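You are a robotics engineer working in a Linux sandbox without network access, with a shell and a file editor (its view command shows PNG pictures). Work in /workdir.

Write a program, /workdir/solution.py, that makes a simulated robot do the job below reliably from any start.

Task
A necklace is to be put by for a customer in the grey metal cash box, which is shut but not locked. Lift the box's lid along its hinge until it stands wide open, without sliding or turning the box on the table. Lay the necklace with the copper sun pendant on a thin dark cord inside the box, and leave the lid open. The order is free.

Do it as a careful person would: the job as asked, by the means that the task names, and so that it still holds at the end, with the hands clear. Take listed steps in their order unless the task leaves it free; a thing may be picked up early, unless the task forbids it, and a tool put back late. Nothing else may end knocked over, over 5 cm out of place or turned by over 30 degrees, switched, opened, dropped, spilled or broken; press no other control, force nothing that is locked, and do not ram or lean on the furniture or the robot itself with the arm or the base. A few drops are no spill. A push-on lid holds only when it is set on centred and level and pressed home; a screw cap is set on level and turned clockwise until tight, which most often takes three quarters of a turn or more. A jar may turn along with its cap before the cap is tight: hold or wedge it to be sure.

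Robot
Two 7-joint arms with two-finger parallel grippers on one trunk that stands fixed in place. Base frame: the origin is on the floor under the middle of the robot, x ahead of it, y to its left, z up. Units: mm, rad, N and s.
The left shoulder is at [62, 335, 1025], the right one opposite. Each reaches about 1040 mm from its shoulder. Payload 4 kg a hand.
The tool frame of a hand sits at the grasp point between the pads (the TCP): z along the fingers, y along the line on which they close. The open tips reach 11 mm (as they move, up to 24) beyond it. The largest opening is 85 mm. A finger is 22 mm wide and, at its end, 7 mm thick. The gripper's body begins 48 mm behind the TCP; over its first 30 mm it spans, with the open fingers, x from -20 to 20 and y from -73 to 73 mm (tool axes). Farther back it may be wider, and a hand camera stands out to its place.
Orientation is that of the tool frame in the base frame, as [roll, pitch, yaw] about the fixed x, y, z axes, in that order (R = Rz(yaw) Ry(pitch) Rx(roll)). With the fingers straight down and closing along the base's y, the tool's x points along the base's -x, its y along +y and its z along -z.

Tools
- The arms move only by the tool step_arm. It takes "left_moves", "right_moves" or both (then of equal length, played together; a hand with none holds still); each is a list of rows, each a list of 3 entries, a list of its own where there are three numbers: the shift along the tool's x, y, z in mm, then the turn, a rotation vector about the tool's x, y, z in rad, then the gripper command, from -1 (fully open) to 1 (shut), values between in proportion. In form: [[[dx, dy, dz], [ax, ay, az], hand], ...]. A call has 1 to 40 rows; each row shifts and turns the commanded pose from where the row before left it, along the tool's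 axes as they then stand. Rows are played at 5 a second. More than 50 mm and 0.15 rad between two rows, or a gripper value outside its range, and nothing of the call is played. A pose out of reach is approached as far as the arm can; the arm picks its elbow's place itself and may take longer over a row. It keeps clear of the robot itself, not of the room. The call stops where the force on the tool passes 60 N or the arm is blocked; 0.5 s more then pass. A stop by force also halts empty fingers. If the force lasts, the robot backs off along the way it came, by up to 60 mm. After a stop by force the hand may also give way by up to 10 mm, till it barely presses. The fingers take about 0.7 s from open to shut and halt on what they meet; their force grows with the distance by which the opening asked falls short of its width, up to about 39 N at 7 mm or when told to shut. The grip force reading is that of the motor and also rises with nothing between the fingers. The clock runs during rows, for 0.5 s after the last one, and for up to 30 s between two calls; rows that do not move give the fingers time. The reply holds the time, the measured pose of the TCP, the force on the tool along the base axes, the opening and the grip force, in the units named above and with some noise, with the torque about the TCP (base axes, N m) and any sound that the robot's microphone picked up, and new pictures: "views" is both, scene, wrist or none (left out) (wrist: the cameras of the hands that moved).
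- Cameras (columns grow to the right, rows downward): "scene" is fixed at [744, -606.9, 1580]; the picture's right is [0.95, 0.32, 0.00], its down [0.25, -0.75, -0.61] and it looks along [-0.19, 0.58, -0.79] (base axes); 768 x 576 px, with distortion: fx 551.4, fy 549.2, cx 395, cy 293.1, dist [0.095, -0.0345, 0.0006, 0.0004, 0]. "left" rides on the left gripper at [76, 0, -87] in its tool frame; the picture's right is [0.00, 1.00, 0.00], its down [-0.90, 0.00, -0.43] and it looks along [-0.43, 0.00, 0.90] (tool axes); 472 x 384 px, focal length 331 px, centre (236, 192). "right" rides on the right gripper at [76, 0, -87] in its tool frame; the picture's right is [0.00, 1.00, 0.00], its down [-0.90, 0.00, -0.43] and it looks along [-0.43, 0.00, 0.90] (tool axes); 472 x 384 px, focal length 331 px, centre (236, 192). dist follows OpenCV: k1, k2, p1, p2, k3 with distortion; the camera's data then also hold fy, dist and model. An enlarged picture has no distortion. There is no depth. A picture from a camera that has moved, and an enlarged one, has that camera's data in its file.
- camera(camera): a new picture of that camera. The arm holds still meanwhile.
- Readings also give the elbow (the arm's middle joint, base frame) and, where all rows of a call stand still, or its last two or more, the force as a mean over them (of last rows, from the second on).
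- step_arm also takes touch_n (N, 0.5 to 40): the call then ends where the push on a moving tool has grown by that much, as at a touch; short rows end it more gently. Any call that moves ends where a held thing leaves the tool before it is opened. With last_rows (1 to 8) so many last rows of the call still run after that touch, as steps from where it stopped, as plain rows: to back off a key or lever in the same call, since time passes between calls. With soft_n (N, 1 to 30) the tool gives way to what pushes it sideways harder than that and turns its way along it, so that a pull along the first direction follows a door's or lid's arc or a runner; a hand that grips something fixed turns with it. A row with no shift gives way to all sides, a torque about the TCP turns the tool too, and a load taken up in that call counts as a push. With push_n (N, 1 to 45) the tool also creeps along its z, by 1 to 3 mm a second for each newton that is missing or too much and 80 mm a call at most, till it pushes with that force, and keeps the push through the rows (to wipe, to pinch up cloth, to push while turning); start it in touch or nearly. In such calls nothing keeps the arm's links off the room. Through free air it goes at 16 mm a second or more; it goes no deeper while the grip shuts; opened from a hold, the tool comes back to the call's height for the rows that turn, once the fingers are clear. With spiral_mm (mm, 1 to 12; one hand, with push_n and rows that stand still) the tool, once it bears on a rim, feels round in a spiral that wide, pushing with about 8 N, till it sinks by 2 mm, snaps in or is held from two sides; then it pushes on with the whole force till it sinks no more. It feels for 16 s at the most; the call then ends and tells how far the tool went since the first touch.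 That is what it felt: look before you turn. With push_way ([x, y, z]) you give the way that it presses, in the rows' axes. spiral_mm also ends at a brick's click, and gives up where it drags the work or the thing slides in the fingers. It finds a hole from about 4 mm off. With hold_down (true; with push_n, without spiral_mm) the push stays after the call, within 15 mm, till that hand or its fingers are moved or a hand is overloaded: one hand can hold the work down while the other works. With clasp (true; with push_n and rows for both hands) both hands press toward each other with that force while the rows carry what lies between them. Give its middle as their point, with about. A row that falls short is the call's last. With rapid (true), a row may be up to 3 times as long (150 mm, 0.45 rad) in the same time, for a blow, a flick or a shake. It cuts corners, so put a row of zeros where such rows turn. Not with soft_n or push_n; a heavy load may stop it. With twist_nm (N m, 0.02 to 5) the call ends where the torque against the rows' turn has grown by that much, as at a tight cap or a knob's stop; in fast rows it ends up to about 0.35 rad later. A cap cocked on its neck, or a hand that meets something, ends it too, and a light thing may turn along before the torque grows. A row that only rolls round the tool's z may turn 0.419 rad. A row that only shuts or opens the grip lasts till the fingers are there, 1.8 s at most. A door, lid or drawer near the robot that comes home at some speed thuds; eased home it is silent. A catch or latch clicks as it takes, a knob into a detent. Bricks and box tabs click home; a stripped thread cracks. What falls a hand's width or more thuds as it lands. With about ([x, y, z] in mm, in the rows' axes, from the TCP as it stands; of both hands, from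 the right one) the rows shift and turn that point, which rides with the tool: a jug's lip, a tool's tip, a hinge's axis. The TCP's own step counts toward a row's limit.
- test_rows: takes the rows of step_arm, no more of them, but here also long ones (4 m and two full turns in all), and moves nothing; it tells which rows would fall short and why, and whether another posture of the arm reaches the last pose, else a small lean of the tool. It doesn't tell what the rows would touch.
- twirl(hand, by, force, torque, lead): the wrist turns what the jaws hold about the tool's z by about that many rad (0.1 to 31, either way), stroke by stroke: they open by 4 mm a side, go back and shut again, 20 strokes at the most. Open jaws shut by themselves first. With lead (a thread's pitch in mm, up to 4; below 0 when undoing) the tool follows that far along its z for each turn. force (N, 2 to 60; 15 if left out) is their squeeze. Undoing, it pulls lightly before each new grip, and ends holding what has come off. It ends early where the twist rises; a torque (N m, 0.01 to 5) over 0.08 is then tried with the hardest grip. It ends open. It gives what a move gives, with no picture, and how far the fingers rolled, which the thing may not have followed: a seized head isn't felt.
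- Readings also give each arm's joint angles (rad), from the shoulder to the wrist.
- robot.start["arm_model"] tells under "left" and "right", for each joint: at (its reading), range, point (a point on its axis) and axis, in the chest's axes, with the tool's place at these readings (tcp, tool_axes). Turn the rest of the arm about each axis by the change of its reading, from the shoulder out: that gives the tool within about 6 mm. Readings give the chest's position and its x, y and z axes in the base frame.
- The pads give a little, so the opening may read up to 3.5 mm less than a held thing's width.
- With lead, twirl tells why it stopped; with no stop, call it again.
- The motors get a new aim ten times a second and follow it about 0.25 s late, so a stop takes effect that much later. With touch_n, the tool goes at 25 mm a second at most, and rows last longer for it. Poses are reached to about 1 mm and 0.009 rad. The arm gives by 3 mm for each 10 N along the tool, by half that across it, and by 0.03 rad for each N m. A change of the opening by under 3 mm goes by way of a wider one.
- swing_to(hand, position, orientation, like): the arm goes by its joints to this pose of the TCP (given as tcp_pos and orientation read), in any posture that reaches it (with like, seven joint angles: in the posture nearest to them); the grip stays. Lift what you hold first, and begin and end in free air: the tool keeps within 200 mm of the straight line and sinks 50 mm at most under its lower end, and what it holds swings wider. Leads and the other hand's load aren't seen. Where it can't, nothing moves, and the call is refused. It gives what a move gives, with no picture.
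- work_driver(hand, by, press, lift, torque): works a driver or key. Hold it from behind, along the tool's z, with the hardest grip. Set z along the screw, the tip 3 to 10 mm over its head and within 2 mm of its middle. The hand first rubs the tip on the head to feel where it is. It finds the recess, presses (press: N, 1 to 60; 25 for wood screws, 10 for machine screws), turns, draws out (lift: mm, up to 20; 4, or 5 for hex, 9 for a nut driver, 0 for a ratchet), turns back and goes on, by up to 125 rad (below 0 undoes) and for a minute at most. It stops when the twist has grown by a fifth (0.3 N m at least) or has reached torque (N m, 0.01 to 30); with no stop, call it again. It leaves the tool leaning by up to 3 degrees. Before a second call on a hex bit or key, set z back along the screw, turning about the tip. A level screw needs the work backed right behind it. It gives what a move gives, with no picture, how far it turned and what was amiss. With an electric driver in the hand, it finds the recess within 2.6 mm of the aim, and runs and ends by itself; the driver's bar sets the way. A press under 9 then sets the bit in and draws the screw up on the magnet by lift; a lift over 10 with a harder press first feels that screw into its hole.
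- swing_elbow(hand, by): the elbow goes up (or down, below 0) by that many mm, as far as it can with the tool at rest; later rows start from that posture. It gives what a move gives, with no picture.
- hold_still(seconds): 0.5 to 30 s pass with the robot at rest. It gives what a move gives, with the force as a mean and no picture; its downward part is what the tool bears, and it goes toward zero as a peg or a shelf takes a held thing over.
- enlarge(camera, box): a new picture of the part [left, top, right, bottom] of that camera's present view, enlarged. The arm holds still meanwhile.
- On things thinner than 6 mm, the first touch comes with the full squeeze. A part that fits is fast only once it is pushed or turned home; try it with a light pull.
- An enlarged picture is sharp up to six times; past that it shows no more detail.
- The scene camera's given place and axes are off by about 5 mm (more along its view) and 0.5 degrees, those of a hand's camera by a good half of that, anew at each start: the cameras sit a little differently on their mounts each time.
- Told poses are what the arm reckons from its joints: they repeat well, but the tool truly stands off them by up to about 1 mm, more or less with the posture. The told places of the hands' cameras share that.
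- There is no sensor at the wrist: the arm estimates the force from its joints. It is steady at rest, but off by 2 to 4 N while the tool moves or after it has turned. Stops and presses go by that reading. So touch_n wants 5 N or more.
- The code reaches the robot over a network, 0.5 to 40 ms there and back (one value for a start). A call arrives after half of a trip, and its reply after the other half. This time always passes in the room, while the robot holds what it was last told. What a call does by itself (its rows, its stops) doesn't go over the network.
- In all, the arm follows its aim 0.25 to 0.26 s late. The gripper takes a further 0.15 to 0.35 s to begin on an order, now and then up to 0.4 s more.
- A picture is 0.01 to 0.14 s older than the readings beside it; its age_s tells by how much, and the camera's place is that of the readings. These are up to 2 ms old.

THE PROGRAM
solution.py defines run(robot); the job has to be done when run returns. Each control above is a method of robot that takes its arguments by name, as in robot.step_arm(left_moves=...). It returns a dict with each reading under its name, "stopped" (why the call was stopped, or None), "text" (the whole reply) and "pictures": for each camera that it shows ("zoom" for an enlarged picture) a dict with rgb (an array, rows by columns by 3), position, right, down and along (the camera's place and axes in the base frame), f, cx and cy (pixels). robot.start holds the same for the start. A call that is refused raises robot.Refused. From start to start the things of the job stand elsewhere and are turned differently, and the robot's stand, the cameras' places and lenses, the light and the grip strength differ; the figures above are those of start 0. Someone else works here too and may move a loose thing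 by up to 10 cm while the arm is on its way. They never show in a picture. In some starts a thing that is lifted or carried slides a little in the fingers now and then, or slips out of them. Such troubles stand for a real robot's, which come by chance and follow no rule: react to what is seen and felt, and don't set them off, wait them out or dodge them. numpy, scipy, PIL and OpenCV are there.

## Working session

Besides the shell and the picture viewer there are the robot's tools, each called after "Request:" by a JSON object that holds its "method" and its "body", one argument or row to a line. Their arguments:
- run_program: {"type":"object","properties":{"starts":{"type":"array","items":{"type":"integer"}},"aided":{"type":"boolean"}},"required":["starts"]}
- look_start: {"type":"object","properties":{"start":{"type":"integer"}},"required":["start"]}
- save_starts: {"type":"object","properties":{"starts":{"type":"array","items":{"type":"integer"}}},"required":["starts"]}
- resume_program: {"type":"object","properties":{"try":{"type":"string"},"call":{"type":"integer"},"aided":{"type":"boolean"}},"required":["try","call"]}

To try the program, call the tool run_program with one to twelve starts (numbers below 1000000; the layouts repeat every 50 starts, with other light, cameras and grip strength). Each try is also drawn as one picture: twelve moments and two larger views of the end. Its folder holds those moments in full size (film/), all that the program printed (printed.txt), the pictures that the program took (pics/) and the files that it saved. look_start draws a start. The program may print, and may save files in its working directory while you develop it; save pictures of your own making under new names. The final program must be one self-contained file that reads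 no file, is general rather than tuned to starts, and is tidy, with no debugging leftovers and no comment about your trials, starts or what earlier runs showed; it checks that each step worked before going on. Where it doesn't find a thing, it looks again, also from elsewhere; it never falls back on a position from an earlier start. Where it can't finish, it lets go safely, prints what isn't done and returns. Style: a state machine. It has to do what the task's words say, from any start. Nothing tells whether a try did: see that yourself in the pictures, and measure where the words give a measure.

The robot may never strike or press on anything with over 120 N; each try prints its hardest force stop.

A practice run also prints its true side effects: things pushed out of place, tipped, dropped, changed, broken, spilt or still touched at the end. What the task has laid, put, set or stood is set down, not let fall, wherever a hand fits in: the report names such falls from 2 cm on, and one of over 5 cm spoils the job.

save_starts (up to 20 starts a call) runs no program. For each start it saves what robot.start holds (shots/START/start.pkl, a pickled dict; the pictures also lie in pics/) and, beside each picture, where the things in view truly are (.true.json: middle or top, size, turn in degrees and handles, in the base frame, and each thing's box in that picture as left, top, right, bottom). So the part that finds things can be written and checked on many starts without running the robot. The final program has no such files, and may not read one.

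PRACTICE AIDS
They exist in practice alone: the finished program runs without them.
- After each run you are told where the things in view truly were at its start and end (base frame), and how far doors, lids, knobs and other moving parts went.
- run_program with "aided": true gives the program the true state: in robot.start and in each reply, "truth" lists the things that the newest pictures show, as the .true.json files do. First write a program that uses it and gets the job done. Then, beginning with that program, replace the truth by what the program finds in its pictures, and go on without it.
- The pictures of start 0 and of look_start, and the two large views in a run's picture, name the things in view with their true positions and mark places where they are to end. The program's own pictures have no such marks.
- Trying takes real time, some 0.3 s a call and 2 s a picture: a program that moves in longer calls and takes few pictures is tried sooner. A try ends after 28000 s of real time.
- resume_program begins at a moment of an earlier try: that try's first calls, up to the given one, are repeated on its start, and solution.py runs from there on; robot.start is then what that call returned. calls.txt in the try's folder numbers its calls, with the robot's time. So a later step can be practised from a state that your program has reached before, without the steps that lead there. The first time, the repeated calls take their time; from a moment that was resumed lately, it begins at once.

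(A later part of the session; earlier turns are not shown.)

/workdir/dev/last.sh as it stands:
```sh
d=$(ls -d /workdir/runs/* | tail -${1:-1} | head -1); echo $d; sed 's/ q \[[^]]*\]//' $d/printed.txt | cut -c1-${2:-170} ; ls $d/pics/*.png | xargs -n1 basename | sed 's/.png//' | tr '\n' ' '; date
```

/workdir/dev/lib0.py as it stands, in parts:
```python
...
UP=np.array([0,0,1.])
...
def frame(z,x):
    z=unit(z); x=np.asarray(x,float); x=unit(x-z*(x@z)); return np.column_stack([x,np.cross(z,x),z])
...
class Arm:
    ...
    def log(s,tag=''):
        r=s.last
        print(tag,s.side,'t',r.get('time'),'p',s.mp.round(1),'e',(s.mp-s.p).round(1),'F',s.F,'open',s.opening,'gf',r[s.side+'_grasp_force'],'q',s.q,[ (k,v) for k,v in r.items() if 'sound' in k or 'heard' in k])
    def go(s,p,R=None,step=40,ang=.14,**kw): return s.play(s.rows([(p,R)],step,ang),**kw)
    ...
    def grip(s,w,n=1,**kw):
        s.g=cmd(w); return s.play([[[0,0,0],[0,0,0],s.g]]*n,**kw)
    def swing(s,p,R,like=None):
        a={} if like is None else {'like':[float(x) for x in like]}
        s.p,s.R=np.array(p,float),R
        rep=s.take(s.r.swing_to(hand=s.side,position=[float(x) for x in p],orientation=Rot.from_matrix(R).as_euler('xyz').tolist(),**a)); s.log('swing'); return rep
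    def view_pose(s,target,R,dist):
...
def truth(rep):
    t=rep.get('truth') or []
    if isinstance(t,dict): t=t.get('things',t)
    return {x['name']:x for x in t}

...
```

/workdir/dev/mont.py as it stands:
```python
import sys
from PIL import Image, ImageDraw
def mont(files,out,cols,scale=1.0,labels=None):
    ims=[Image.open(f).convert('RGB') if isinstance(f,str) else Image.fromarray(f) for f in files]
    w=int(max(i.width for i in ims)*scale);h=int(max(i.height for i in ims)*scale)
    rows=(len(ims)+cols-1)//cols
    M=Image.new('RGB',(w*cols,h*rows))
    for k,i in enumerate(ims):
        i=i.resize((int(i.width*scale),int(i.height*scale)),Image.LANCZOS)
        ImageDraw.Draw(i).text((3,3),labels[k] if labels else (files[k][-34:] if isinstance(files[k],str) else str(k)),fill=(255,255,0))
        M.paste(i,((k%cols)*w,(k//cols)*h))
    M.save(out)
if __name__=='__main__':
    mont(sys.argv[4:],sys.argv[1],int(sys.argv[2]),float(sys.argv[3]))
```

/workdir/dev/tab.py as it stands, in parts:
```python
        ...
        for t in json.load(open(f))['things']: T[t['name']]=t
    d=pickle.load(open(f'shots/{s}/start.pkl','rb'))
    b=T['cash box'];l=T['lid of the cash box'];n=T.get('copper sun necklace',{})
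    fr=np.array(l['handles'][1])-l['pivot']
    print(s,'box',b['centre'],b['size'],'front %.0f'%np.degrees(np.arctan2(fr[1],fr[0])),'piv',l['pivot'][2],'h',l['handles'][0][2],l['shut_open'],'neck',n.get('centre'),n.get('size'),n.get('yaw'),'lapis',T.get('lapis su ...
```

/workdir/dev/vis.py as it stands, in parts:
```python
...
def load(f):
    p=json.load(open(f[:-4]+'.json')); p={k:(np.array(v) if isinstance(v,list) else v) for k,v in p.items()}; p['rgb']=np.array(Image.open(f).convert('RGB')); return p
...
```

Request:
{"method": "run_program", "body": {
  "starts": [16],
  "aided": true
}}

```text
start 16: the program ran to its end; ended at 67 s after 29 calls; force stops 0; side effects: none; picture: runs/007_start16/film.png
truly, at the start (base frame, mm): lid of the cash box middle [719.0, -333.0, 828.0], turned to -0.0 degrees (shut 0.0, open 100.0); copper sun necklace middle [741.0, 284.0, 753.0], turned -90.0 degrees; cash box middle [715.0, -333.0, 777.0], turned -93.0 degrees; turquoise shell pendant middle [630.0, 82.0, 757.0], turned -90.0 degrees; malachite sun pendant middle [635.0, 28.0, 758.0], turned -90.0 degrees; drop charm middle [627.0, 113.0, 756.0], turned -90.0 degrees; dolphin charm middle [636.0, 103.0, 756.0], turned -90.0 degrees; lapis sun pendant middle [635.0, -27.0, 758.0], turned -90.0 degrees; green stone pendant middle [631.0, 135.0, 759.0], turned -90.0 degrees; shell charm middle [652.0, 98.0, 756.0], turned -90.0 degrees; linen liner middle [652.0, -2.0, 754.0], turned -90.0 degrees; linen liner middle [652.0, 100.0, 753.0], turned -90.0 degrees; copper sun charm middle [666.0, 85.0, 758.0], turned -90.0 degrees; seahorse charm middle [659.0, 108.0, 758.0], turned -90.0 degrees; fish bead middle [676.0, 62.0, 757.0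], turned -90.0 degrees; garnet sun pendant middle [675.0, 0.0, 758.0], turned -90.0 degrees
truly, at the end (base frame, mm): lid of the cash box middle [831.0, -339.0, 878.0], turned to 100.0 degrees (shut 0.0, open 100.0); copper sun necklace middle [743.0, 284.0, 753.0], turned -90.0 degrees; open cash box top [720.0, -333.0, 753.0], turned -93.0 degrees; cash box middle [716.0, -333.0, 777.0], turned -93.0 degrees; cash box key middle [648.0, -336.0, 785.0], turned to 90.0 degrees (shut 0.0, open 90.0); malachite sun pendant middle [635.0, 28.0, 758.0], turned -90.0 degrees; turquoise shell pendant middle [630.0, 82.0, 757.0], turned -90.0 degrees; lapis sun pendant middle [635.0, -27.0, 758.0], turned -90.0 degrees; fish bead middle [676.0, 62.0, 757.0], turned -90.0 degrees; dolphin charm middle [636.0, 103.0, 756.0], turned -90.0 degrees; linen liner middle [652.0, -2.0, 754.0], turned -90.0 degrees; drop charm middle [627.0, 113.0, 756.0], turned -90.0 degrees; shell charm middle [652.0, 98.0, 756.0], turned -90.0 degrees; copper sun charm middle [666.0, 85.0, 758.0], turned -90.0 degrees; garnet sun pendant middle [675.0, 0.0, 758.0], turned -90.0 degrees; seahorse charm middle [659.0, 108.0, 758.0], turned -90.0 degrees
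truly, parts that move: lid of the cash box turns from 0 (shut) to 100 (open) degrees: -0 at the start, -0 to 100 on the way, 100 at the end; cash box key turns from 0 (shut) to 90 (open) degrees: 90 at the start, 90 to 90 on the way, 90 at the end; start key of the ultrasonic cleaner slides from 0 (shut) to 2 (open) mm: -0 at the start, -0 to -0 on the way, -0 at the end
 [ 0.408  0.754  1.045  0.949 -0.644  1.712 -2.758] []
['lid of the cash box', 'copper sun necklace', 'open cash box', 'cash box', 'cash box key', 'turquoise shell pendant', 'malachite sun pendant', 'drop charm', 'dolphin charm', 'lapis sun pendant', 'green stone pendant', 'shell charm', 'linen liner', 'copper sun charm', 'seahorse charm']
 left t 37.7 p [ 542.    45.8 1061.9] e [0.  0.1 0.1] F [-1.6  1.2  0.9] open 42.4 gf 0.0 q [ 0.368  0.651 -0.372  0.925  0.222  1.599  2.48 ] []
swing left t 50.6 p [629.  290.7 849.8] e [-0.3 -0.2 -0.2] F [0.2 0.6 1.9] open 42.4 gf 0.0 q [ 0.464  0.897  0.796  1.332 -0.653  1.18  -1.78 ] []
STOP stopped in row 9 (left hand): the force on the tool changed by as much as was asked; the commanded pose now lies on the row's line, as far along as the tool got
 left t 54.8 p [630.  291.3 772.1] e [0. 0. 0.] F [-0.7  0.4  2.1] open 42.4 gf 0.1 q [ 0.438  1.002  0.731  1.384 -0.719  1.031 -1.733] []
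 left t 55.5 p [628.9 290.6 774.8] e [-0.4 -0.3  0.3] F [0.5 0.8 0.8] open 42.4 gf 0.1 q [ 0.45   0.995  0.738  1.395 -0.717  1.025 -1.742] []
 left t 57.2 p [630.8 290.2 780.4] e [0. 0. 0.] F [-1.2  0.8  9.6] open 0.0 gf 20.8 q [ 0.45   0.988  0.74   1.391 -0.714  1.028 -1.744] []
STOP stopped in row 3 (left hand): the held thing left the tool; the commanded pose is now the measured one
 left t 58.2 p [634.7 289.3 793. ] e [0. 0. 0.] F [ 0.9 -1.4  2.8] open 0.0 gf 24.3 q [ 0.445  0.979  0.745  1.356 -0.695  1.07  -1.765] []
{'name': 'copper sun necklace', 'centre': [743.0, 284.0, 753.0], 'size': [42.0, 253.0, 7.0], 'yaw': -90.0, 'tilt': 0, 'foot_top_z': [748.0, 758.0]}
 left t 61.4 p [688.2 275.6 967.8] e [-1.1 -0.3 -2.2] F [0.  0.1 0.6] open 0.0 gf 23.8 q [ 0.349  0.918  0.787  0.81  -0.593  1.587 -1.986] []
{'name': 'copper sun necklace', 'centre': [743.0, 284.0, 753.0], 'size': [42.0, 253.0, 7.0], 'yaw': -90.0, 'tilt': 0, 'foot_top_z': [748.0, 758.0]}
 left t 63.3 p [ 688.8  275.4 1068.4] e [-0.5 -0.5 -1.6] F [0.7 2.  1. ] open 0.0 gf 23.3 q [ 0.218  0.927  0.752  0.38  -0.616  1.92  -2.119] []
{'name': 'copper sun necklace', 'centre': [743.0, 284.0, 753.0], 'size': [42.0, 253.0, 7.0], 'yaw': -90.0, 'tilt': 0, 'foot_top_z': [748.0, 758.0]}
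 left t 67.2 p [ 597.8   39.5 1098.7] e [-1.5 -1.4 -1.3] F [0.6 0.1 0.5] open 0.0 gf 23.9 q [ 0.642  0.871  0.778  0.401 -0.616  1.962 -2.508] []
{'name': 'copper sun necklace', 'centre': [743.0, 284.0, 753.0], 'size': [42.0, 253.0, 7.0], 'yaw': -90.0, 'tilt': 0, 'foot_top_z': [748.0, 758.0]}
```

```bash
cd /workdir; sh dev/last.sh | head -42; sh dev/last.sh | tail -1
```

```text
/workdir/runs/007_start16
 right t 1.2 p [ 446.1 -310.1 1062.7] e [0. 0. 0.] F [ 0.1  0.6 -0.4] open 54.5 gf 0.0 []
swing right t 12.2 p [ 597.9 -351.1  878.1] e [ 0.  -0.1 -0.5] F [-0.9 -0.9  1.9] open 54.5 gf 0.0 []
 right t 13.2 p [ 628.3 -352.7  832.2] e [ 0.5 -0.2 -0.4] F [-1.   0.3  2.5] open 54.5 gf 0.0 []
 right t 14.7 p [ 646.  -353.8  832.5] e [-0.3 -0.4 -0.1] F [-0.7 -1.   2.7] open 54.5 gf 0.1 []
LID -0.0 [796.0, -337.0, 805.0] -93.0
 right t 16.0 p [ 645.7 -353.6  836.4] e [-0.6 -0.2  0.2] F [-0.8 -1.3 -1.3] open 54.5 gf 0.5 []
LID -0.0 [796.0, -337.0, 805.0] -93.0
 right t 17.3 p [ 648.4 -353.5  863. ] e [-1.2  0.1 -0. ] F [-4.1 -0.4 -0.4] open 54.7 gf 2.4 []
LID 9.6 [796.0, -337.0, 805.0] -93.0
 right t 18.6 p [ 660.1 -354.2  885.5] e [-1.2 -0.  -0.5] F [-4.4  2.  -0.4] open 54.7 gf 2.1 []
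LID 19.6 [796.0, -337.0, 805.0] -93.0
 right t 19.9 p [ 680.4 -354.9  919.9] e [-0.7  0.3  0.1] F [-2.4 -1.8 -0.2] open 54.7 gf 1.4 []
LID 34.4 [796.0, -337.0, 805.0] -93.0
 right t 21.2 p [ 709.2 -356.1  929.2] e [-0.1  0.5  0.6] F [-2.2 -1.5  1.5] open 54.5 gf 0.5 []
LID 44.6 [796.0, -337.0, 805.0] -93.0
 right t 22.5 p [ 729.2 -357.5  946. ] e [-0.3  0.1  0.5] F [-2.6 -0.8  1.2] open 54.5 gf 1.1 []
LID 54.7 [796.0, -337.0, 805.0] -93.0
 right t 23.9 p [ 751.9 -358.4  959.5] e [-0.3  0.3  0.8] F [-0.4 -2.   2.2] open 54.5 gf 0.0 []
LID 65.0 [796.0, -337.0, 805.0] -93.0
 right t 25.1 p [ 776.6 -359.5  967.8] e [-0.3  0.5  0.1] F [-0.4 -0.3  1.9] open 54.5 gf 0.1 []
LID 75.1 [796.0, -337.0, 805.0] -93.0
 right t 26.5 p [ 794.7 -360.5  971.6] e [-0.3  0.4  0.2] F [-2.7 -0.4  1.2] open 54.5 gf 0.0 []
LID 82.2 [796.0, -337.0, 805.0] -93.0
 right t 27.8 p [ 813.1 -361.5  973. ] e [-0.2  0.3  0.2] F [-0.9  0.1  0.2] open 54.5 gf 0.1 []
LID 89.9 [796.0, -337.0, 805.0] -93.0
 right t 29.1 p [ 832.2 -362.2  970.8] e [-0.4  0.5 -0.1] F [ 0.6 -2.4  1.6] open 54.5 gf 0.1 []
LID 100.0 [796.0, -337.0, 805.0] -93.0
 right t 31.0 p [ 791.9 -360.4 1015.9] e [-0.6  0.3  0.4] F [-0.1  0.   0.5] open 54.5 gf 0.0 []
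LID 100.0 [796.0, -337.0, 805.0] -93.0
swing right t 36.4 p [ 623.6 -333.3 1059.7] e [-0.5 -0.1 -0.2] F [-2.  -0.1  0.7] open 54.5 gf 0.0 []
['lid of the cash box', 'copper sun necklace', 'open cash box', 'cash box', 'cash box key', 'turquoise shell pendant', 'malachite sun pendant', 'drop charm', 'dolphin cha
 left t 37.7 p [ 542.    45.8 1061.9] e [0.  0.1 0.1] F [-1.6  1.2  0.9] open 42.4 gf 0.0 []
swing left t 50.6 p [629.  290.7 849.8] e [-0.3 -0.2 -0.2] F [0.2 0.6 1.9] open 42.4 gf 0.0 []
STOP stopped in row 9 (left hand): the force on the tool changed by as much as was asked; the commanded pose now lies on the row's line, as far along as the tool got
 left t 54.8 p [630.  291.3 772.1] e [0. 0. 0.] F [-0.7  0.4  2.1] open 42.4 gf 0.1 []
 left t 55.5 p [628.9 290.6 774.8] e [-0.4 -0.3  0.3] F [0.5 0.8 0.8] open 42.4 gf 0.1 []
 left t 57.2 p [630.8 290.2 780.4] e [0. 0. 0.] F [-1.2  0.8  9.6] open 0.0 gf 20.8 []
STOP stopped in row 3 (left hand): the held thing left the tool; the commanded pose is now the measured one
 left t 58.2 p [634.7 289.3 793. ] e [0. 0. 0.] F [ 0.9 -1.4  2.8] open 0.0 gf 24.3 []
{'name': 'copper sun necklace', 'centre': [743.0, 284.0, 753.0], 'size': [42.0, 253.0, 7.0], 'yaw': -90.0, 'tilt': 0, 'foot_top_z': [748.0, 758.0]}
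 left t 61.4 p [688.2 275.6 967.8] e [-1.1 -0.3 -2.2] F [0.  0.1 0.6] open 0.0 gf 23.8 []
000_left 000_right 000_scene 005_right 006_zoom 007_right 008_right 010_right 011_right 012_right 013_right 015_right 016_right 017_right 018_right 020_right 021_right 021_scene 024_right 028_left 030_left 031_left 033_left 033_scene 034_left 034_scene 035_left 035_scene 036_left 036_scene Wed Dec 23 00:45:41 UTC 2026
```

```bash
cd /workdir; d=$(ls -d runs/* | tail -1); python3 dev/mont.py pics/m1.png 3 1 $d/pics/{006_zoom,018_right,024_right,030_left,031_left,033_left}.png; cat $d/calls.txt | tr '\n' ';'
```

```text
1 1.2 s step_arm;2 12.2 s swing_to;3 13.2 s step_arm;4 14.7 s step_arm;5 14.7 s enlarge;6 16.0 s step_arm;7 17.3 s step_arm;8 18.6 s step_arm;9 19.9 s step_arm;10 21.2 s step_arm;11 22.5 s step_arm;12 23.9 s step_arm;13 25.1 s step_arm;14 26.5 s step_arm;15 27.8 s step_arm;16 29.1 s step_arm;17 31.0 s step_arm;18 36.4 s swing_to;19 36.4 s camera;20 37.7 s step_arm;21 50.6 s swing_to;22 50.6 s camera;23 54.8 s step_arm;24 55.5 s step_arm;25 57.2 s step_arm;26 58.2 s step_arm;27 61.4 s step_arm;28 63.3 s step_arm;29 67.2 s step_arm;
```

View /workdir/pics/m1.png

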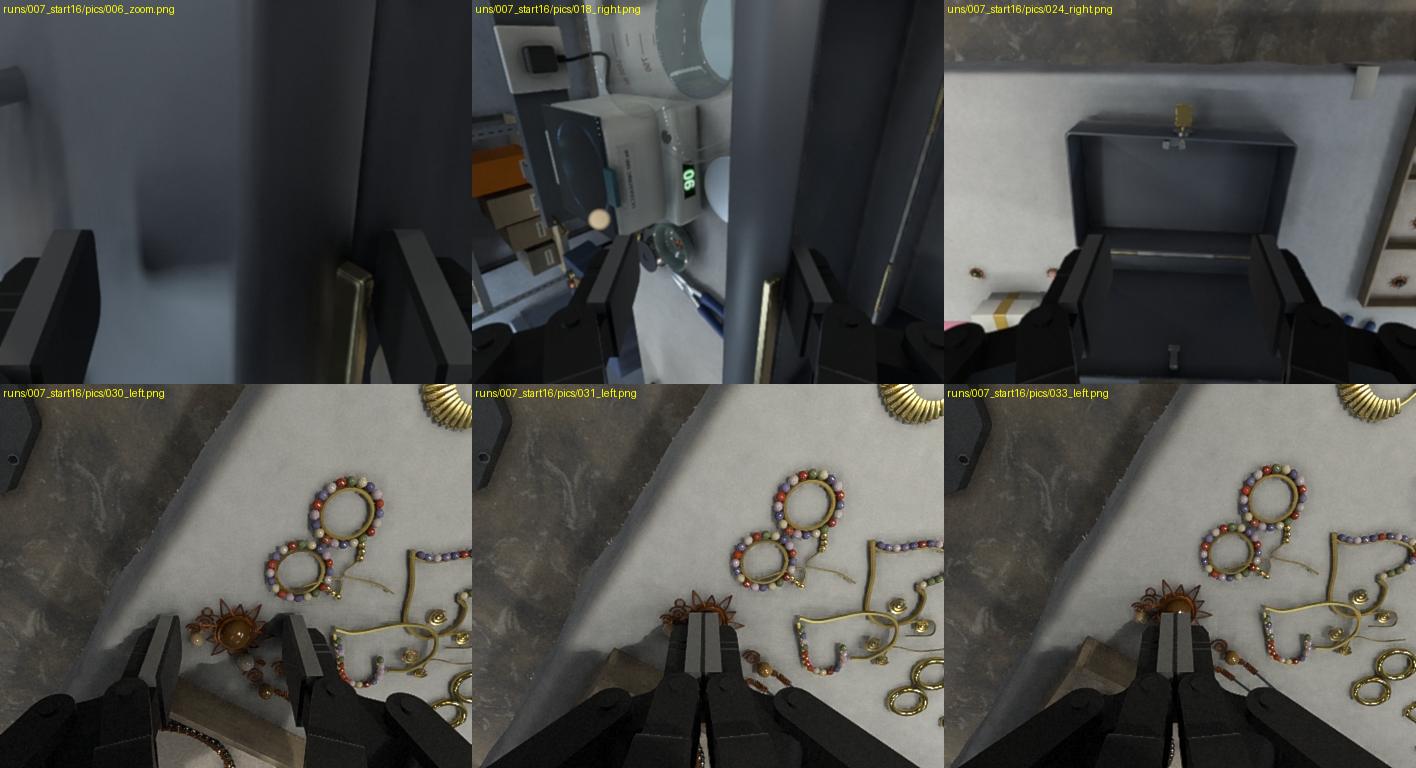

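```bash
cd /workdir; cat dev/lib0.py > solution.py; cat >> solution.py <<'E'
def run(robot):
    L=Arm(robot,'left');A=Arm(robot,'right')
    d=np.array([np.cos(.6),np.sin(.6),0])
    Rn=frame(-UP,np.cross(UP,d))
    c=np.array([741,284,753])+[-110,8,-3]-2*d
    L.go(c+[0,0,30],Rn)
    L.go(c+[0,0,21.5],Rn,step=4)
    L.grip(0,2,views='wrist')
    def sh(rep): print(truth(rep).get('copper sun necklace'))
    sh(L.go(c+[5,-2,60],Rn,step=8,views='both'))
    sh(L.go(c+[20,-5,120],Rn,step=15,views='both'))
    sh(L.go(c+[60,-15,220],Rn,step=15,views='both'))
    sh(L.go(c+[60,-15,320],Rn,step=15,views='both'))
    sh(L.go(c+[-30,-250,350],Rn,step=15,views='both'))
E
```

```text
(no output)
```

Request:
{"method": "resume_program", "body": {
  "try": "007_start16",
  "call": 21,
  "aided": true
}}

```text
start 16: the program ran to its end; ended at 65 s after 8 calls; force stops 0; side effects: none; picture: runs/008_start16/film.png
truly, at the start (base frame, mm): lid of the cash box middle [719.0, -333.0, 828.0], turned to -0.0 degrees (shut 0.0, open 100.0); copper sun necklace middle [741.0, 284.0, 753.0], turned -90.0 degrees; cash box middle [715.0, -333.0, 777.0], turned -93.0 degrees; turquoise shell pendant middle [630.0, 82.0, 757.0], turned -90.0 degrees; malachite sun pendant middle [635.0, 28.0, 758.0], turned -90.0 degrees; drop charm middle [627.0, 113.0, 756.0], turned -90.0 degrees; dolphin charm middle [636.0, 103.0, 756.0], turned -90.0 degrees; lapis sun pendant middle [635.0, -27.0, 758.0], turned -90.0 degrees; green stone pendant middle [631.0, 135.0, 759.0], turned -90.0 degrees; shell charm middle [652.0, 98.0, 756.0], turned -90.0 degrees; linen liner middle [652.0, -2.0, 754.0], turned -90.0 degrees; linen liner middle [652.0, 100.0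, 753.0], turned -90.0 degrees; copper sun charm middle [666.0, 85.0, 758.0], turned -90.0 degrees; seahorse charm middle [659.0, 108.0, 758.0], turned -90.0 degrees; fish bead middle [676.0, 62.0, 757.0], turned -90.0 degrees; garnet sun pendant middle [675.0, 0.0, 758.0], turned -90.0 degrees
truly, at the end (base frame, mm): lid of the cash box middle [831.0, -339.0, 878.0], turned to 100.0 degrees (shut 0.0, open 100.0); copper sun necklace middle [743.0, 285.0, 753.0], turned -90.0 degrees; open cash box top [720.0, -333.0, 753.0], turned -93.0 degrees; cash box middle [716.0, -333.0, 777.0], turned -93.0 degrees; cash box key middle [648.0, -336.0, 785.0], turned to 90.0 degrees (shut 0.0, open 90.0); malachite sun pendant middle [635.0, 28.0, 758.0], turned -90.0 degrees; turquoise shell pendant middle [630.0, 82.0, 757.0], turned -90.0 degrees; lapis sun pendant middle [635.0, -27.0, 758.0], turned -90.0 degrees; fish bead middle [676.0, 62.0, 757.0], turned -90.0 degrees; dolphin charm middle [636.0, 103.0, 756.0], turned -90.0 degrees; linen liner middle [652.0, -2.0, 754.0], turned -90.0 degrees; copper sun charm middle [666.0, 85.0, 758.0], turned -90.0 degrees; shell charm middle [652.0, 98.0, 756.0], turned -90.0 degrees; drop charm middle [627.0, 113.0, 756.0], turned -90.0 degrees; garnet sun pendant middle [675.0, 0.0, 758.0], turned -90.0 degrees; seahorse charm middle [659.0, 108.0, 758.0], turned -90.0 degrees
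truly, parts that move: lid of the cash box turns from 0 (shut) to 100 (open) degrees: -0 at the start, -0 to 100 on the way, 100 at the end; cash box key turns from 0 (shut) to 90 (open) degrees: 90 at the start, 90 to 90 on the way, 90 at the end
 left t 51.5 p [629.5 291.2 780.8] e [0.2 0.3 0.8] F [0.9 1.3 2.2] open 42.4 gf 0.1 q [ 0.449  0.991  0.744  1.382 -0.71   1.044 -1.749] []
 left t 52.6 p [629.9 291.4 772.2] e [0.6 0.5 0.7] F [-0.3  1.8  3. ] open 42.4 gf 0.3 q [ 0.445  1.004  0.737  1.384 -0.719  1.03  -1.744] []
 left t 54.3 p [632.4 291.7 780.5] e [0. 0. 0.] F [-0.2  0.8 14.9] open 0.0 gf 21.5 q [ 0.445  0.993  0.742  1.381 -0.714  1.037 -1.747] []
STOP stopped in row 3 (left hand): the held thing left the tool; the commanded pose is now the measured one
 left t 55.5 p [629.5 290.  782.2] e [0. 0. 0.] F [0.6 0.6 2.1] open 0.0 gf 25.0 q [ 0.449  0.988  0.742  1.381 -0.707  1.047 -1.752] []
{'name': 'copper sun necklace', 'centre': [743.0, 285.0, 753.0], 'size': [42.0, 253.0, 7.0], 'yaw': -90.0, 'tilt': 0, 'foot_top_z': [748.0, 758.0]}
 left t 57.4 p [649.8 286.2 869.9] e [ 0.5  0.3 -0.1] F [0.3 0.1 2.5] open 0.0 gf 25.1 q [ 0.44   0.911  0.789  1.211 -0.627  1.26  -1.847] []
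{'name': 'copper sun necklace', 'centre': [743.0, 285.0, 753.0], 'size': [42.0, 253.0, 7.0], 'yaw': -90.0, 'tilt': 0, 'foot_top_z': [748.0, 758.0]}
 left t 59.5 p [689.9 276.1 969.2] e [ 0.6  0.2 -0.8] F [ 0.1 -0.6  1.8] open 0.0 gf 24.8 q [ 0.346  0.923  0.789  0.794 -0.597  1.593 -1.99 ] []
{'name': 'copper sun necklace', 'centre': [743.0, 285.0, 753.0], 'size': [42.0, 253.0, 7.0], 'yaw': -90.0, 'tilt': 0, 'foot_top_z': [748.0, 758.0]}
 left t 61.4 p [ 689.9  275.6 1068.6] e [ 0.6 -0.3 -1.4] F [0.4 0.7 2. ] open 0.0 gf 24.7 q [ 0.211  0.934  0.752  0.36  -0.623  1.93  -2.126] []
{'name': 'copper sun necklace', 'centre': [743.0, 285.0, 753.0], 'size': [42.0, 253.0, 7.0], 'yaw': -90.0, 'tilt': 0, 'foot_top_z': [748.0, 758.0]}
 left t 65.5 p [ 599.7   40.  1099.9] e [ 0.4 -0.9 -0.1] F [-0.3  1.3  1.4] open 0.0 gf 25.4 q [ 0.63   0.88   0.777  0.374 -0.625  1.976 -2.522] []
{'name': 'copper sun necklace', 'centre': [743.0, 285.0, 753.0], 'size': [42.0, 253.0, 7.0], 'yaw': -90.0, 'tilt': 0, 'foot_top_z': [748.0, 758.0]}
```

```bash
cd /workdir; cat dev/lib0.py > solution.py; cat >> solution.py <<'E'
def run(robot):
    L=Arm(robot,'left');A=Arm(robot,'right')
    def sh(rep): print(list((truth(rep).get('copper sun necklace') or {}).values())[1:])
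    for x,y,W in ((613,281.5,27),(657,277,20)):
        d=np.array([np.cos(1.5),np.sin(1.5),0])
        Rn=frame(-UP,np.cross(UP,d))
        c=np.array([x+50,y,750])
        L.grip(W)
        L.go(c+[0,0,80],Rn,views='wrist')
        L.go(c+[0,0,20],Rn,step=8,touch_n=6,views='wrist')
        L.grip(0,2,views='wrist')
        sh(L.go(c+[0,0,60],Rn,step=8,views='wrist'))
        if not L.last['stopped'] and L.opening>.3: break
    sh(L.go(c+[10,0,120],Rn,step=15,views='both'))
    sh(L.go(c+[20,0,220],Rn,step=15,views='both'))
    sh(L.go(c+[-20,0,320],Rn,step=15,views='both'))
    sh(L.go([600,40,1100],Rn,step=15,views='both'))
E
```

```text
(no output)
```

Request:
{"method": "resume_program", "body": {
  "try": "007_start16",
  "call": 21,
  "aided": true
}}

```text
start 16: the program ran to its end; ended at 75 s after 14 calls; force stops 0; side effects: none; picture: runs/009_start16/film.png
truly, at the start (base frame, mm): lid of the cash box middle [719.0, -333.0, 828.0], turned to -0.0 degrees (shut 0.0, open 100.0); copper sun necklace middle [741.0, 284.0, 753.0], turned -90.0 degrees; cash box middle [715.0, -333.0, 777.0], turned -93.0 degrees; turquoise shell pendant middle [630.0, 82.0, 757.0], turned -90.0 degrees; malachite sun pendant middle [635.0, 28.0, 758.0], turned -90.0 degrees; drop charm middle [627.0, 113.0, 756.0], turned -90.0 degrees; dolphin charm middle [636.0, 103.0, 756.0], turned -90.0 degrees; lapis sun pendant middle [635.0, -27.0, 758.0], turned -90.0 degrees; green stone pendant middle [631.0, 135.0, 759.0], turned -90.0 degrees; shell charm middle [652.0, 98.0, 756.0], turned -90.0 degrees; linen liner middle [652.0, -2.0, 754.0], turned -90.0 degrees; linen liner middle [652.0, 100.0, 753.0], turned -90.0 degrees; copper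 sun charm middle [666.0, 85.0, 758.0], turned -90.0 degrees; seahorse charm middle [659.0, 108.0, 758.0], turned -90.0 degrees; fish bead middle [676.0, 62.0, 757.0], turned -90.0 degrees; garnet sun pendant middle [675.0, 0.0, 758.0], turned -90.0 degrees
truly, at the end (base frame, mm): lid of the cash box middle [831.0, -339.0, 878.0], turned to 100.0 degrees (shut 0.0, open 100.0); copper sun necklace middle [741.0, 284.0, 753.0], turned -90.0 degrees; open cash box top [720.0, -333.0, 753.0], turned -93.0 degrees; cash box middle [716.0, -333.0, 777.0], turned -93.0 degrees; cash box key middle [648.0, -336.0, 785.0], turned to 90.0 degrees (shut 0.0, open 90.0); green stone pendant middle [631.0, 135.0, 759.0], turned -90.0 degrees; seahorse charm middle [659.0, 108.0, 758.0], turned -90.0 degrees; drop charm middle [627.0, 113.0, 756.0], turned -90.0 degrees; lapis pendant middle [672.0, 132.0, 758.0], turned -90.0 degrees; dolphin charm middle [636.0, 103.0, 756.0], turned -90.0 degrees; shell charm middle [652.0, 98.0, 756.0], turned -90.0 degrees; turquoise shell pendant middle [630.0, 82.0, 757.0], turned -90.0 degrees; linen liner middle [652.0, 100.0, 753.0], turned -90.0 degrees; copper sun charm middle [666.0, 85.0, 758.0], turned -90.0 degrees; peridot stone charm middle [692.0, 124.0, 757.0], turned -90.0 degrees; garnet stone charm middle [692.0, 143.0, 757.0], turned -90.0 degrees
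truly, parts that move: lid of the cash box turns from 0 (shut) to 100 (open) degrees: -0 at the start, -0 to 100 on the way, 100 at the end; cash box key turns from 0 (shut) to 90 (open) degrees: 90 at the start, 90 to 90 on the way, 90 at the end
.819  1.281 -2.663] []
STOP stopped in row 7 (left hand): the force on the tool changed by as much as was asked; the commanded pose now lies on the row's line, as far along as the tool got
 left t 56.3 p [663.  282.1 788. ] e [0. 0. 0.] F [-0.9  0.9  0.8] open 27.2 gf 0.1 q [ 0.485  1.093  0.915  1.227 -0.85   1.204 -2.641] []
 left t 57.6 p [663.  282.1 788. ] e [0. 0. 0.] F [-0.8  0.4  0.9] open 0.0 gf 22.5 q [ 0.485  1.093  0.915  1.227 -0.85   1.204 -2.641] []
 left t 58.9 p [663.8 281.4 810. ] e [ 0.8 -0.1 -0. ] F [-0.4 -0.7  1.3] open 0.0 gf 22.3 q [ 0.487  1.065  0.925  1.208 -0.826  1.243 -2.649] []
[[741.0, 284.0, 753.0], [42.0, 253.0, 7.0], -90.0, 0, [748.0, 758.0]]
 left t 60.2 p [663.8 281.4 810. ] e [ 0.8 -0.1 -0. ] F [-0.5 -0.9  1.4] open 20.0 gf 0.2 q [ 0.487  1.065  0.925  1.208 -0.826  1.243 -2.649] []
 left t 61.1 p [707.1 276.7 829.4] e [ 0.1 -0.3 -0.6] F [-0.9  0.7  1. ] open 20.0 gf 0.0 q [ 0.408  1.122  0.92   0.948 -0.813  1.381 -2.761] []
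STOP stopped in row 7 (left hand): the force on the tool changed by as much as was asked; the commanded pose now lies on the row's line, as far along as the tool got
 left t 63.7 p [706.9 276.8 789. ] e [0. 0. 0.] F [0.5 1.  1.4] open 20.0 gf 0.0 q [ 0.408  1.166  0.892  0.986 -0.833  1.304 -2.738] []
 left t 65.2 p [706.9 276.8 788.9] e [ 0.   0.  -0.1] F [0.9 1.1 0.5] open 0.0 gf 24.8 q [ 0.408  1.166  0.892  0.986 -0.833  1.302 -2.738] []
 left t 66.3 p [707.4 277.3 809.9] e [ 0.4  0.3 -0.1] F [ 0.4  0.6 -0.9] open 0.0 gf 25.2 q [ 0.405  1.14   0.899  0.969 -0.817  1.339 -2.751] []
[[741.0, 284.0, 753.0], [42.0, 253.0, 7.0], -90.0, 0, [748.0, 758.0]]
 left t 68.0 p [717.4 277.  870.4] e [0.4 0.  0.4] F [ 1.2 -0.6 -0.4] open 0.0 gf 25.0 q [ 0.368  1.094  0.909  0.831 -0.778  1.477 -2.812] []
[[741.0, 284.0, 753.0], [42.0, 253.0, 7.0], -90.0, 0, [748.0, 758.0]]
 left t 69.9 p [726.9 277.6 970.2] e [-0.1  0.6  0.2] F [ 0.5 -0.5 -0.3] open 0.0 gf 24.6 q [ 0.258  1.056  0.895  0.489 -0.759  1.751 -2.946] []
[[741.0, 284.0, 753.0], [42.0, 253.0, 7.0], -90.0, 0, [748.0, 758.0]]
 left t 72.0 p [ 687.1  277.2 1069.8] e [ 0.1  0.2 -0.2] F [ 0.8 -0.1 -1. ] open 0.0 gf 24.7 q [ 0.243  0.929  0.887  0.403 -0.723  1.93  -2.981] []
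[[741.0, 284.0, 753.0], [42.0, 253.0, 7.0], -90.0, 0, [748.0, 758.0]]
 left t 74.8 p [ 632.5  130.8 1087.1] e [0. 0. 0.] F [ 2.3 -0.5  0. ] open 0.0 gf 24.6 q [ 0.634  0.974  1.543  0.562 -1.206  2.051 -3.058] []
[[741.0, 284.0, 753.0], [42.0, 253.0, 7.0], -90.0, 0, [748.0, 758.0]]
```

```bash
cd /workdir; d=$(ls -d runs/* | tail -1); python3 dev/mont.py pics/m1.png 3 1 $(ls $d/pics/*left.png | sed -n '2p;3p;7p')
```

```text
(no output)
```

View /workdir/pics/m1.png

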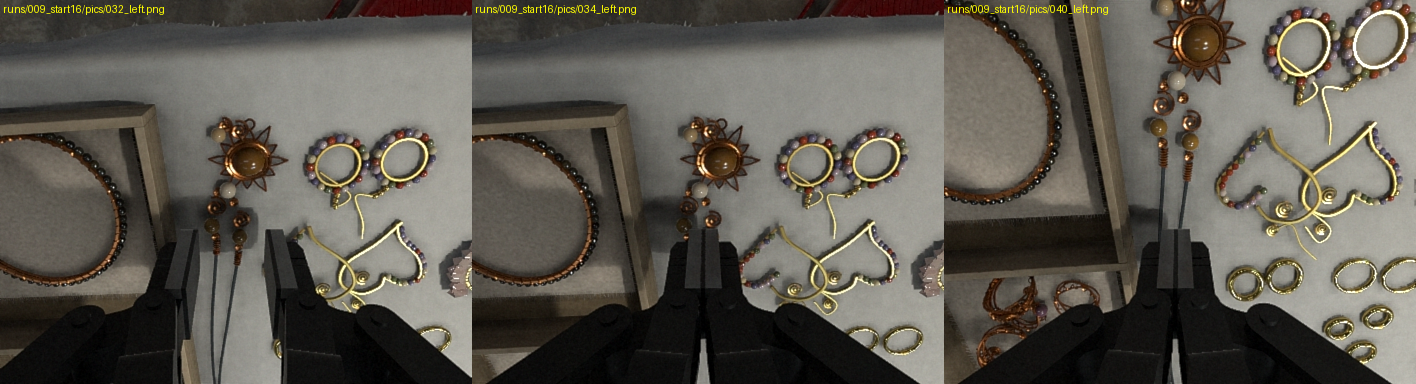

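```bash
mkdir -p /workdir/src; cd /workdir; cat > src/a_base.py <<'E'
"""Open the cash box and lay the copper sun necklace in it.

Units are mm, rad and N, in the robot's base frame unless said otherwise.
"""
import itertools

import cv2
import numpy as np
from scipy import ndimage, sparse
from scipy.optimize import least_squares
from scipy.sparse.csgraph import dijkstra
from scipy.spatial.transform import Rotation

AHEAD, LEFT, UP = np.eye(3)
DEG = np.pi / 180


# ---------------------------------------------------------------- geometry

def unit(v):
    v = np.asarray(v, float)
    return v / np.maximum(np.linalg.norm(v, axis=-1, keepdims=True), 1e-9)


def rotation(vector):
    return cv2.Rodrigues(np.array(vector, float))[0]


def rotation_vector(matrix):
    return Rotation.from_matrix(matrix).as_rotvec()


def heading(angle):
    return np.array([np.cos(angle), np.sin(angle), 0.0])


def tool_frame(z, x):
    """Tool axes with the fingers along z and the camera on the side of x."""
    z = unit(z)
    x = unit(x - z * np.dot(x, z))
    return np.column_stack([x, np.cross(z, x), z])


def finger_reach(opening):
    """How far the fingertips stand beyond the TCP; they swing on 57 mm links."""
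    return np.sqrt(57.15 ** 2 - (opening / 2 - 6) ** 2) - 33.1

E
cat > src/b_view.py <<'E'

# ---------------------------------------------------------------- pictures

class View:
    """A picture with its camera, corrected by the error of the camera's mount."""

    def __init__(self, picture, mount=None, hands=()):
        self.picture = picture
        self.rgb = np.asarray(picture['rgb'], np.float32)
        self.size = np.array(self.rgb.shape[1::-1])
        self.focal = np.array([picture['f'], picture.get('fy', picture['f'])])
        self.centre = np.array([picture['cx'], picture['cy']]) - 0.5
        self.hands = hands
        self.log = np.log(self.rgb + 12)
        self.remount(np.zeros(6) if mount is None else mount)

    def remount(self, mount):
        axes = np.array([self.picture[k] for k in ('right', 'down', 'along')], float)
        self.position = np.asarray(self.picture['position'], float) + mount[:3] @ axes
        self.axes = rotation(mount[3:]).T @ axes

    def depth(self, points):
        return (points - self.position) @ self.axes[2]

    def project(self, points):
        local = (np.asarray(points, float) - self.position) @ self.axes.T
        flat = local[..., :2] / np.maximum(local[..., 2:], 1.0)
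        if 'dist' in self.picture:
            k1, k2, p1, p2, k3 = self.picture['dist']
            x, y = flat[..., 0], flat[..., 1]
            r = np.minimum(x * x + y * y, 1.5)
            gain = 1 + r * (k1 + r * (k2 + r * k3))
            flat = np.stack([x * gain + 2 * p1 * x * y + p2 * (r + 2 * x * x),
                             y * gain + p1 * (r + 2 * y * y) + 2 * p2 * x * y], -1)
        return self.centre + self.focal * flat

    def ray(self, pixel):
        return unit(np.append((np.asarray(pixel) - self.centre) / self.focal, 1) @ self.axes)

    def sample(self, image, pixels):
        """The image's values at the pixels; zero outside of it."""
        grid = np.asarray(pixels, np.float32)
        values = cv2.remap(image, grid.reshape(len(grid), -1, 2), None, cv2.INTER_LINEAR)
        return values.reshape(grid.shape[:-1] + image.shape[2:])

    def free_mask(self):
        """1 where no gripper hides the room."""
        mask = np.ones(self.rgb.shape[:2], np.uint8)
        for part in itertools.chain(*self.hands):
            seen = part[self.depth(part) > 15]
            if len(seen) > 2:
                cv2.fillConvexPoly(mask, cv2.convexHull(self.project(seen).round().astype(np.int32)), 0)
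        return cv2.erode(mask, np.ones((5, 5), np.uint8), borderValue=0).astype(np.float32)

    def outline(self, lines, spacing):
        """Points on the visible outline of lines (from, to, radius, outward), and the outward way there."""
        points, outward = [], []
        for start, end, radius, side in lines:
            count = max(2, int(np.linalg.norm(end - start) / spacing + 0.01))
            along = start + np.outer((np.arange(count) + 0.5) / count, end - start)
            normal = unit(np.cross(end - start, start - self.position))
            normal = normal if normal @ side >= 0 else -normal
            points.append(along + radius * normal)
            outward.append(np.tile(np.concatenate([normal, unit(end - start)]), (count, 1)))
        return np.vstack(points), np.vstack(outward)

    def edge_pixels(self, points, ways):
        """Pixels of outline points, and the outline's outward normal in the picture."""
        pixels = self.project(points)
        normals = unit(self.project(points + ways[:, 3:]) - pixels)[:, ::-1] * [1, -1]
        sign = np.sum((self.project(points + ways[:, :3]) - pixels) * normals, 1)
        return pixels, normals * np.where(sign < 0, -1, 1)[:, None]

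    def find_edges(self, pixels, normals, reach, brighter_outside=False):
        """The strongest step within reach along each normal: its pixel and its strength."""
        steps = np.arange(-reach - 1, reach + 1.01, 0.5)
        tangents = normals[:, ::-1] * [1, -1]
        grid = (pixels[:, None, None] + steps[None, :, None, None] * normals[:, None, None]
                + np.array([-1.5, 0, 1.5])[None, None, :, None] * tangents[:, None, None])
        profile = self.sample(self.rgb, grid).mean((2, 3))
        rise = profile[:, 4:] - profile[:, :-4]
        rise = np.maximum(rise, 0) if brighter_outside else np.abs(rise)
        best = np.clip(rise.argmax(1), 1, rise.shape[1] - 2)
        low, top, high = (rise[np.arange(len(rise)), best + k] for k in (-1, 0, 1))
        fine = np.clip((high - low) / np.maximum(2 * (2 * top - low - high), 1e-3), -1, 1)
        strength = np.where(top >= np.maximum(low, high), top / (profile.mean(1) + 15), 0)
        return pixels + (steps[best + 2] + 0.5 * fine)[:, None] * normals, strength


def finger_lines(position, axes, opening):
    """The edges of the two pads that a hand's own camera sees against the room."""
    tip, lines = finger_reach(opening), []
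    for side in (-1, 1):
        inner, outer = side * opening / 2, side * (opening / 2 + 7)
        lines += [((7, inner, tip), (-7, inner, tip), 0, (0, -side, 1)),
                  ((-11, inner, tip - 5), (-11, inner, tip - 28), 0, (-1, -side, 0)),
                  ((8, inner + side, tip - 3), (8, outer - side, tip - 3), 3, (1, 0, 1))]
    return [(position + axes @ a, position + axes @ b, radius, axes @ out) for a, b, radius, out in lines]


def gripper_parts(position, axes, opening):
    """Corner points of convex pieces that enclose a gripper."""
    tip, half, parts = finger_reach(opening), opening / 2, []
    for side in (-1, 1):
        pad = [(half - 0.5, tip + 0.5), (half + 8, tip + 0.5), (half + 8, tip - 40), (half - 0.5, tip - 40)]
        back = [(half, tip - 8), (half + 8, tip - 8), (half + 15, tip - 16), (half + 20, tip - 40), (half, tip - 40)]
        links = [(half, tip - 36), (half + 22, tip - 34), (half / 2 + 54, -45), (half / 2 + 54, -60), (half / 2, -60)]
        for shape, width in ((pad, 11.5), (back, 9), (links, 20)):
            parts.append([(x, side * y, z) for x in (-width, width) for y, z in shape])
    return [position + np.array(part) @ axes.T for part in parts]


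def fit_mount(shots):
    """The error of a hand camera's mount, from where the pads show in (view, pad edges) pairs."""
    first, lines = shots[0]
    shade = cv2.GaussianBlur(np.mean([view.log.mean(2) for view, _ in shots], 0), (0, 0), 1.5)
    slope = np.dstack(np.gradient(shade)[::-1])
    first.remount(np.zeros(6))
    points, ways = first.outline(lines, 1.0)
    normals = first.edge_pixels(points, ways)[1]
    shifts = np.array(list(itertools.product(np.arange(-8, 8.1, 0.8), repeat=3)))
    rise = (first.sample(slope, first.project(points - (shifts @ first.axes)[:, None])) * normals).sum(2)
    mount = np.append(shifts[np.tanh(rise / 0.1).sum(1).argmax()], np.zeros(3))
    for reach in (3, 2):
        found = []
        for view, lines in shots:
            view.remount(mount)
            pixels, normals = view.edge_pixels(*view.outline(lines, 1.0))
            edges, strength = view.find_edges(pixels, normals, reach, brighter_outside=True)
            found.append((edges, normals, np.clip(strength / 0.4, 0, 1)))

        def misfit(guess):
            terms = [guess / [2.5, 2.5, 3.5, 0.002, 0.002, 0.004]]
            for (view, lines), (edges, normals, weight) in zip(shots, found):
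                view.remount(guess)
                off = ((view.project(view.outline(lines, 1.0)[0]) - edges) * normals).sum(1)
                terms.append(weight * np.arcsinh(off / 0.3) * 0.6 / np.sqrt(len(shots)))
            return np.concatenate(terms)

        mount = least_squares(misfit, mount, x_scale=[1, 1, 1, 0.01, 0.01, 0.01]).x
    return mount

E
cat > dev/t_cal.py <<'E'
import pickle,time
exec(open('src/a_base.py').read()+open('src/b_view.py').read())
from PIL import Image
np.set_printoptions(suppress=True,precision=2,linewidth=150)
M=[];RS=[];ims=[]
for s in range(30):
    d=pickle.load(open(f'shots/{s}/start.pkl','rb'))
    for side in ('left','right'):
        v=View(d['pictures'][side]); R=Rotation.from_euler('xyz',d[side+'_orientation']).as_matrix();p=np.array(d[side+'_tcp_pos']);W=d[side+'_opening']
        v.hands=[gripper_parts(p,R,W)]
        ln=finger_lines(p,R,W); t=time.time(); m=fit_mount([(v,ln)]); v.remount(m)
        px,n=v.edge_pixels(*v.outline(ln,1.)); e,st=v.find_edges(px,n,2,True); off=((e-px)*n).sum(1)
        M.append(m*[1,1,1,57,57,57]);RS.append(np.where(st>.2,off,np.nan))
        if s in(2,6) :
            im=v.rgb.copy(); im[v.free_mask()==0,0]+=40
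            im=cv2.resize((255*(np.clip(im,0,255)/255)**.6).astype(np.uint8),None,fx=2,fy=2)
            for q in px: cv2.circle(im,tuple(((q+.5)*2-.5).round().astype(int)),0,(0,255,0),-1)
            ims.append(im[440:])
M=np.array(M);print(M[:12],time.time()-t);print(M.mean(0),M.std(0));print(np.nanmedian(RS,0)); print(np.nanstd(RS,1))
Image.fromarray(np.vstack(ims[1:3])).save('pics/m1.png')
E
python3 dev/t_cal.py
```

```text
[[-0.1  -0.39 -3.61 -0.01 -0.02 -0.04]
 [-1.19  4.45 -3.55 -0.02 -0.04 -0.08]
 [-1.19 -1.5   0.28  0.01 -0.04 -0.25]
 [ 2.8   2.48 -1.82 -0.02  0.04  0.05]
 [ 0.26 -0.96  5.   -0.01 -0.02 -0.21]
 [ 2.57  1.33 -1.54 -0.01  0.04  0.05]
 [-1.97  3.71 -3.73 -0.01  0.01  0.15]
 [-0.66 -0.21 -0.83 -0.02  0.04  0.12]
 [-1.71 -2.45  7.78  0.03  0.03  0.03]
 [ 0.21  1.55 -1.4   0.    0.02  0.2 ]
 [ 1.55  1.74  5.74 -0.    0.03 -0.11]
 [ 2.42  0.42  1.12  0.03  0.02  0.17]] 0.11981344223022461
[ 0.05  1.09  0.41 -0.01  0.   -0.02] [1.78 1.69 3.77 0.01 0.04 0.19]
[-0.07  0.    0.01  0.01  0.02  0.02  0.02  0.02  0.01  0.02  0.02  0.03  0.03 -0.02 -0.04 -0.04 -0.03 -0.03 -0.03 -0.03 -0.01 -0.01 -0.02 -0.02
 -0.01 -0.02 -0.01  0.    0.    0.01 -0.    0.01  0.01  0.03  0.01  0.02  0.04 -0.01   nan   nan   nan   nan -0.06  0.01  0.    0.    0.01  0.
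  0.02  0.01  0.01  0.02  0.01  0.02  0.03 -0.04 -0.03 -0.05 -0.05 -0.03 -0.03 -0.   -0.01 -0.   -0.01 -0.01 -0.01 -0.01 -0.01 -0.03 -0.02 -0.02
 -0.02 -0.    0.   -0.    0.03 -0.    0.   -0.27 -0.24 -0.15 -0.27 -0.11]
[0.04 0.08 0.09 0.19 0.17 0.06 0.08 0.08 0.12 0.11 0.16 0.1  0.28 0.07 0.68 0.11 0.17 0.2  0.22 0.1  0.22 0.15 0.22 0.08 0.13 0.1  0.14 0.08 0.1
 0.07 0.12 0.14 0.27 0.08 0.19 0.13 0.32 0.12 0.16 0.07 0.1  0.07 0.09 0.07 0.29 0.12 0.14 0.09 0.21 0.17 0.13 0.13 0.27 0.07 0.21 0.08 0.11 0.06
 0.24 0.13]/workdir/dev/t_cal.py:19: RuntimeWarning: All-NaN slice encountered
  M=np.array(M);print(M[:12],time.time()-t);print(M.mean(0),M.std(0));print(np.nanmedian(RS,0)); print(np.nanstd(RS,1))
```

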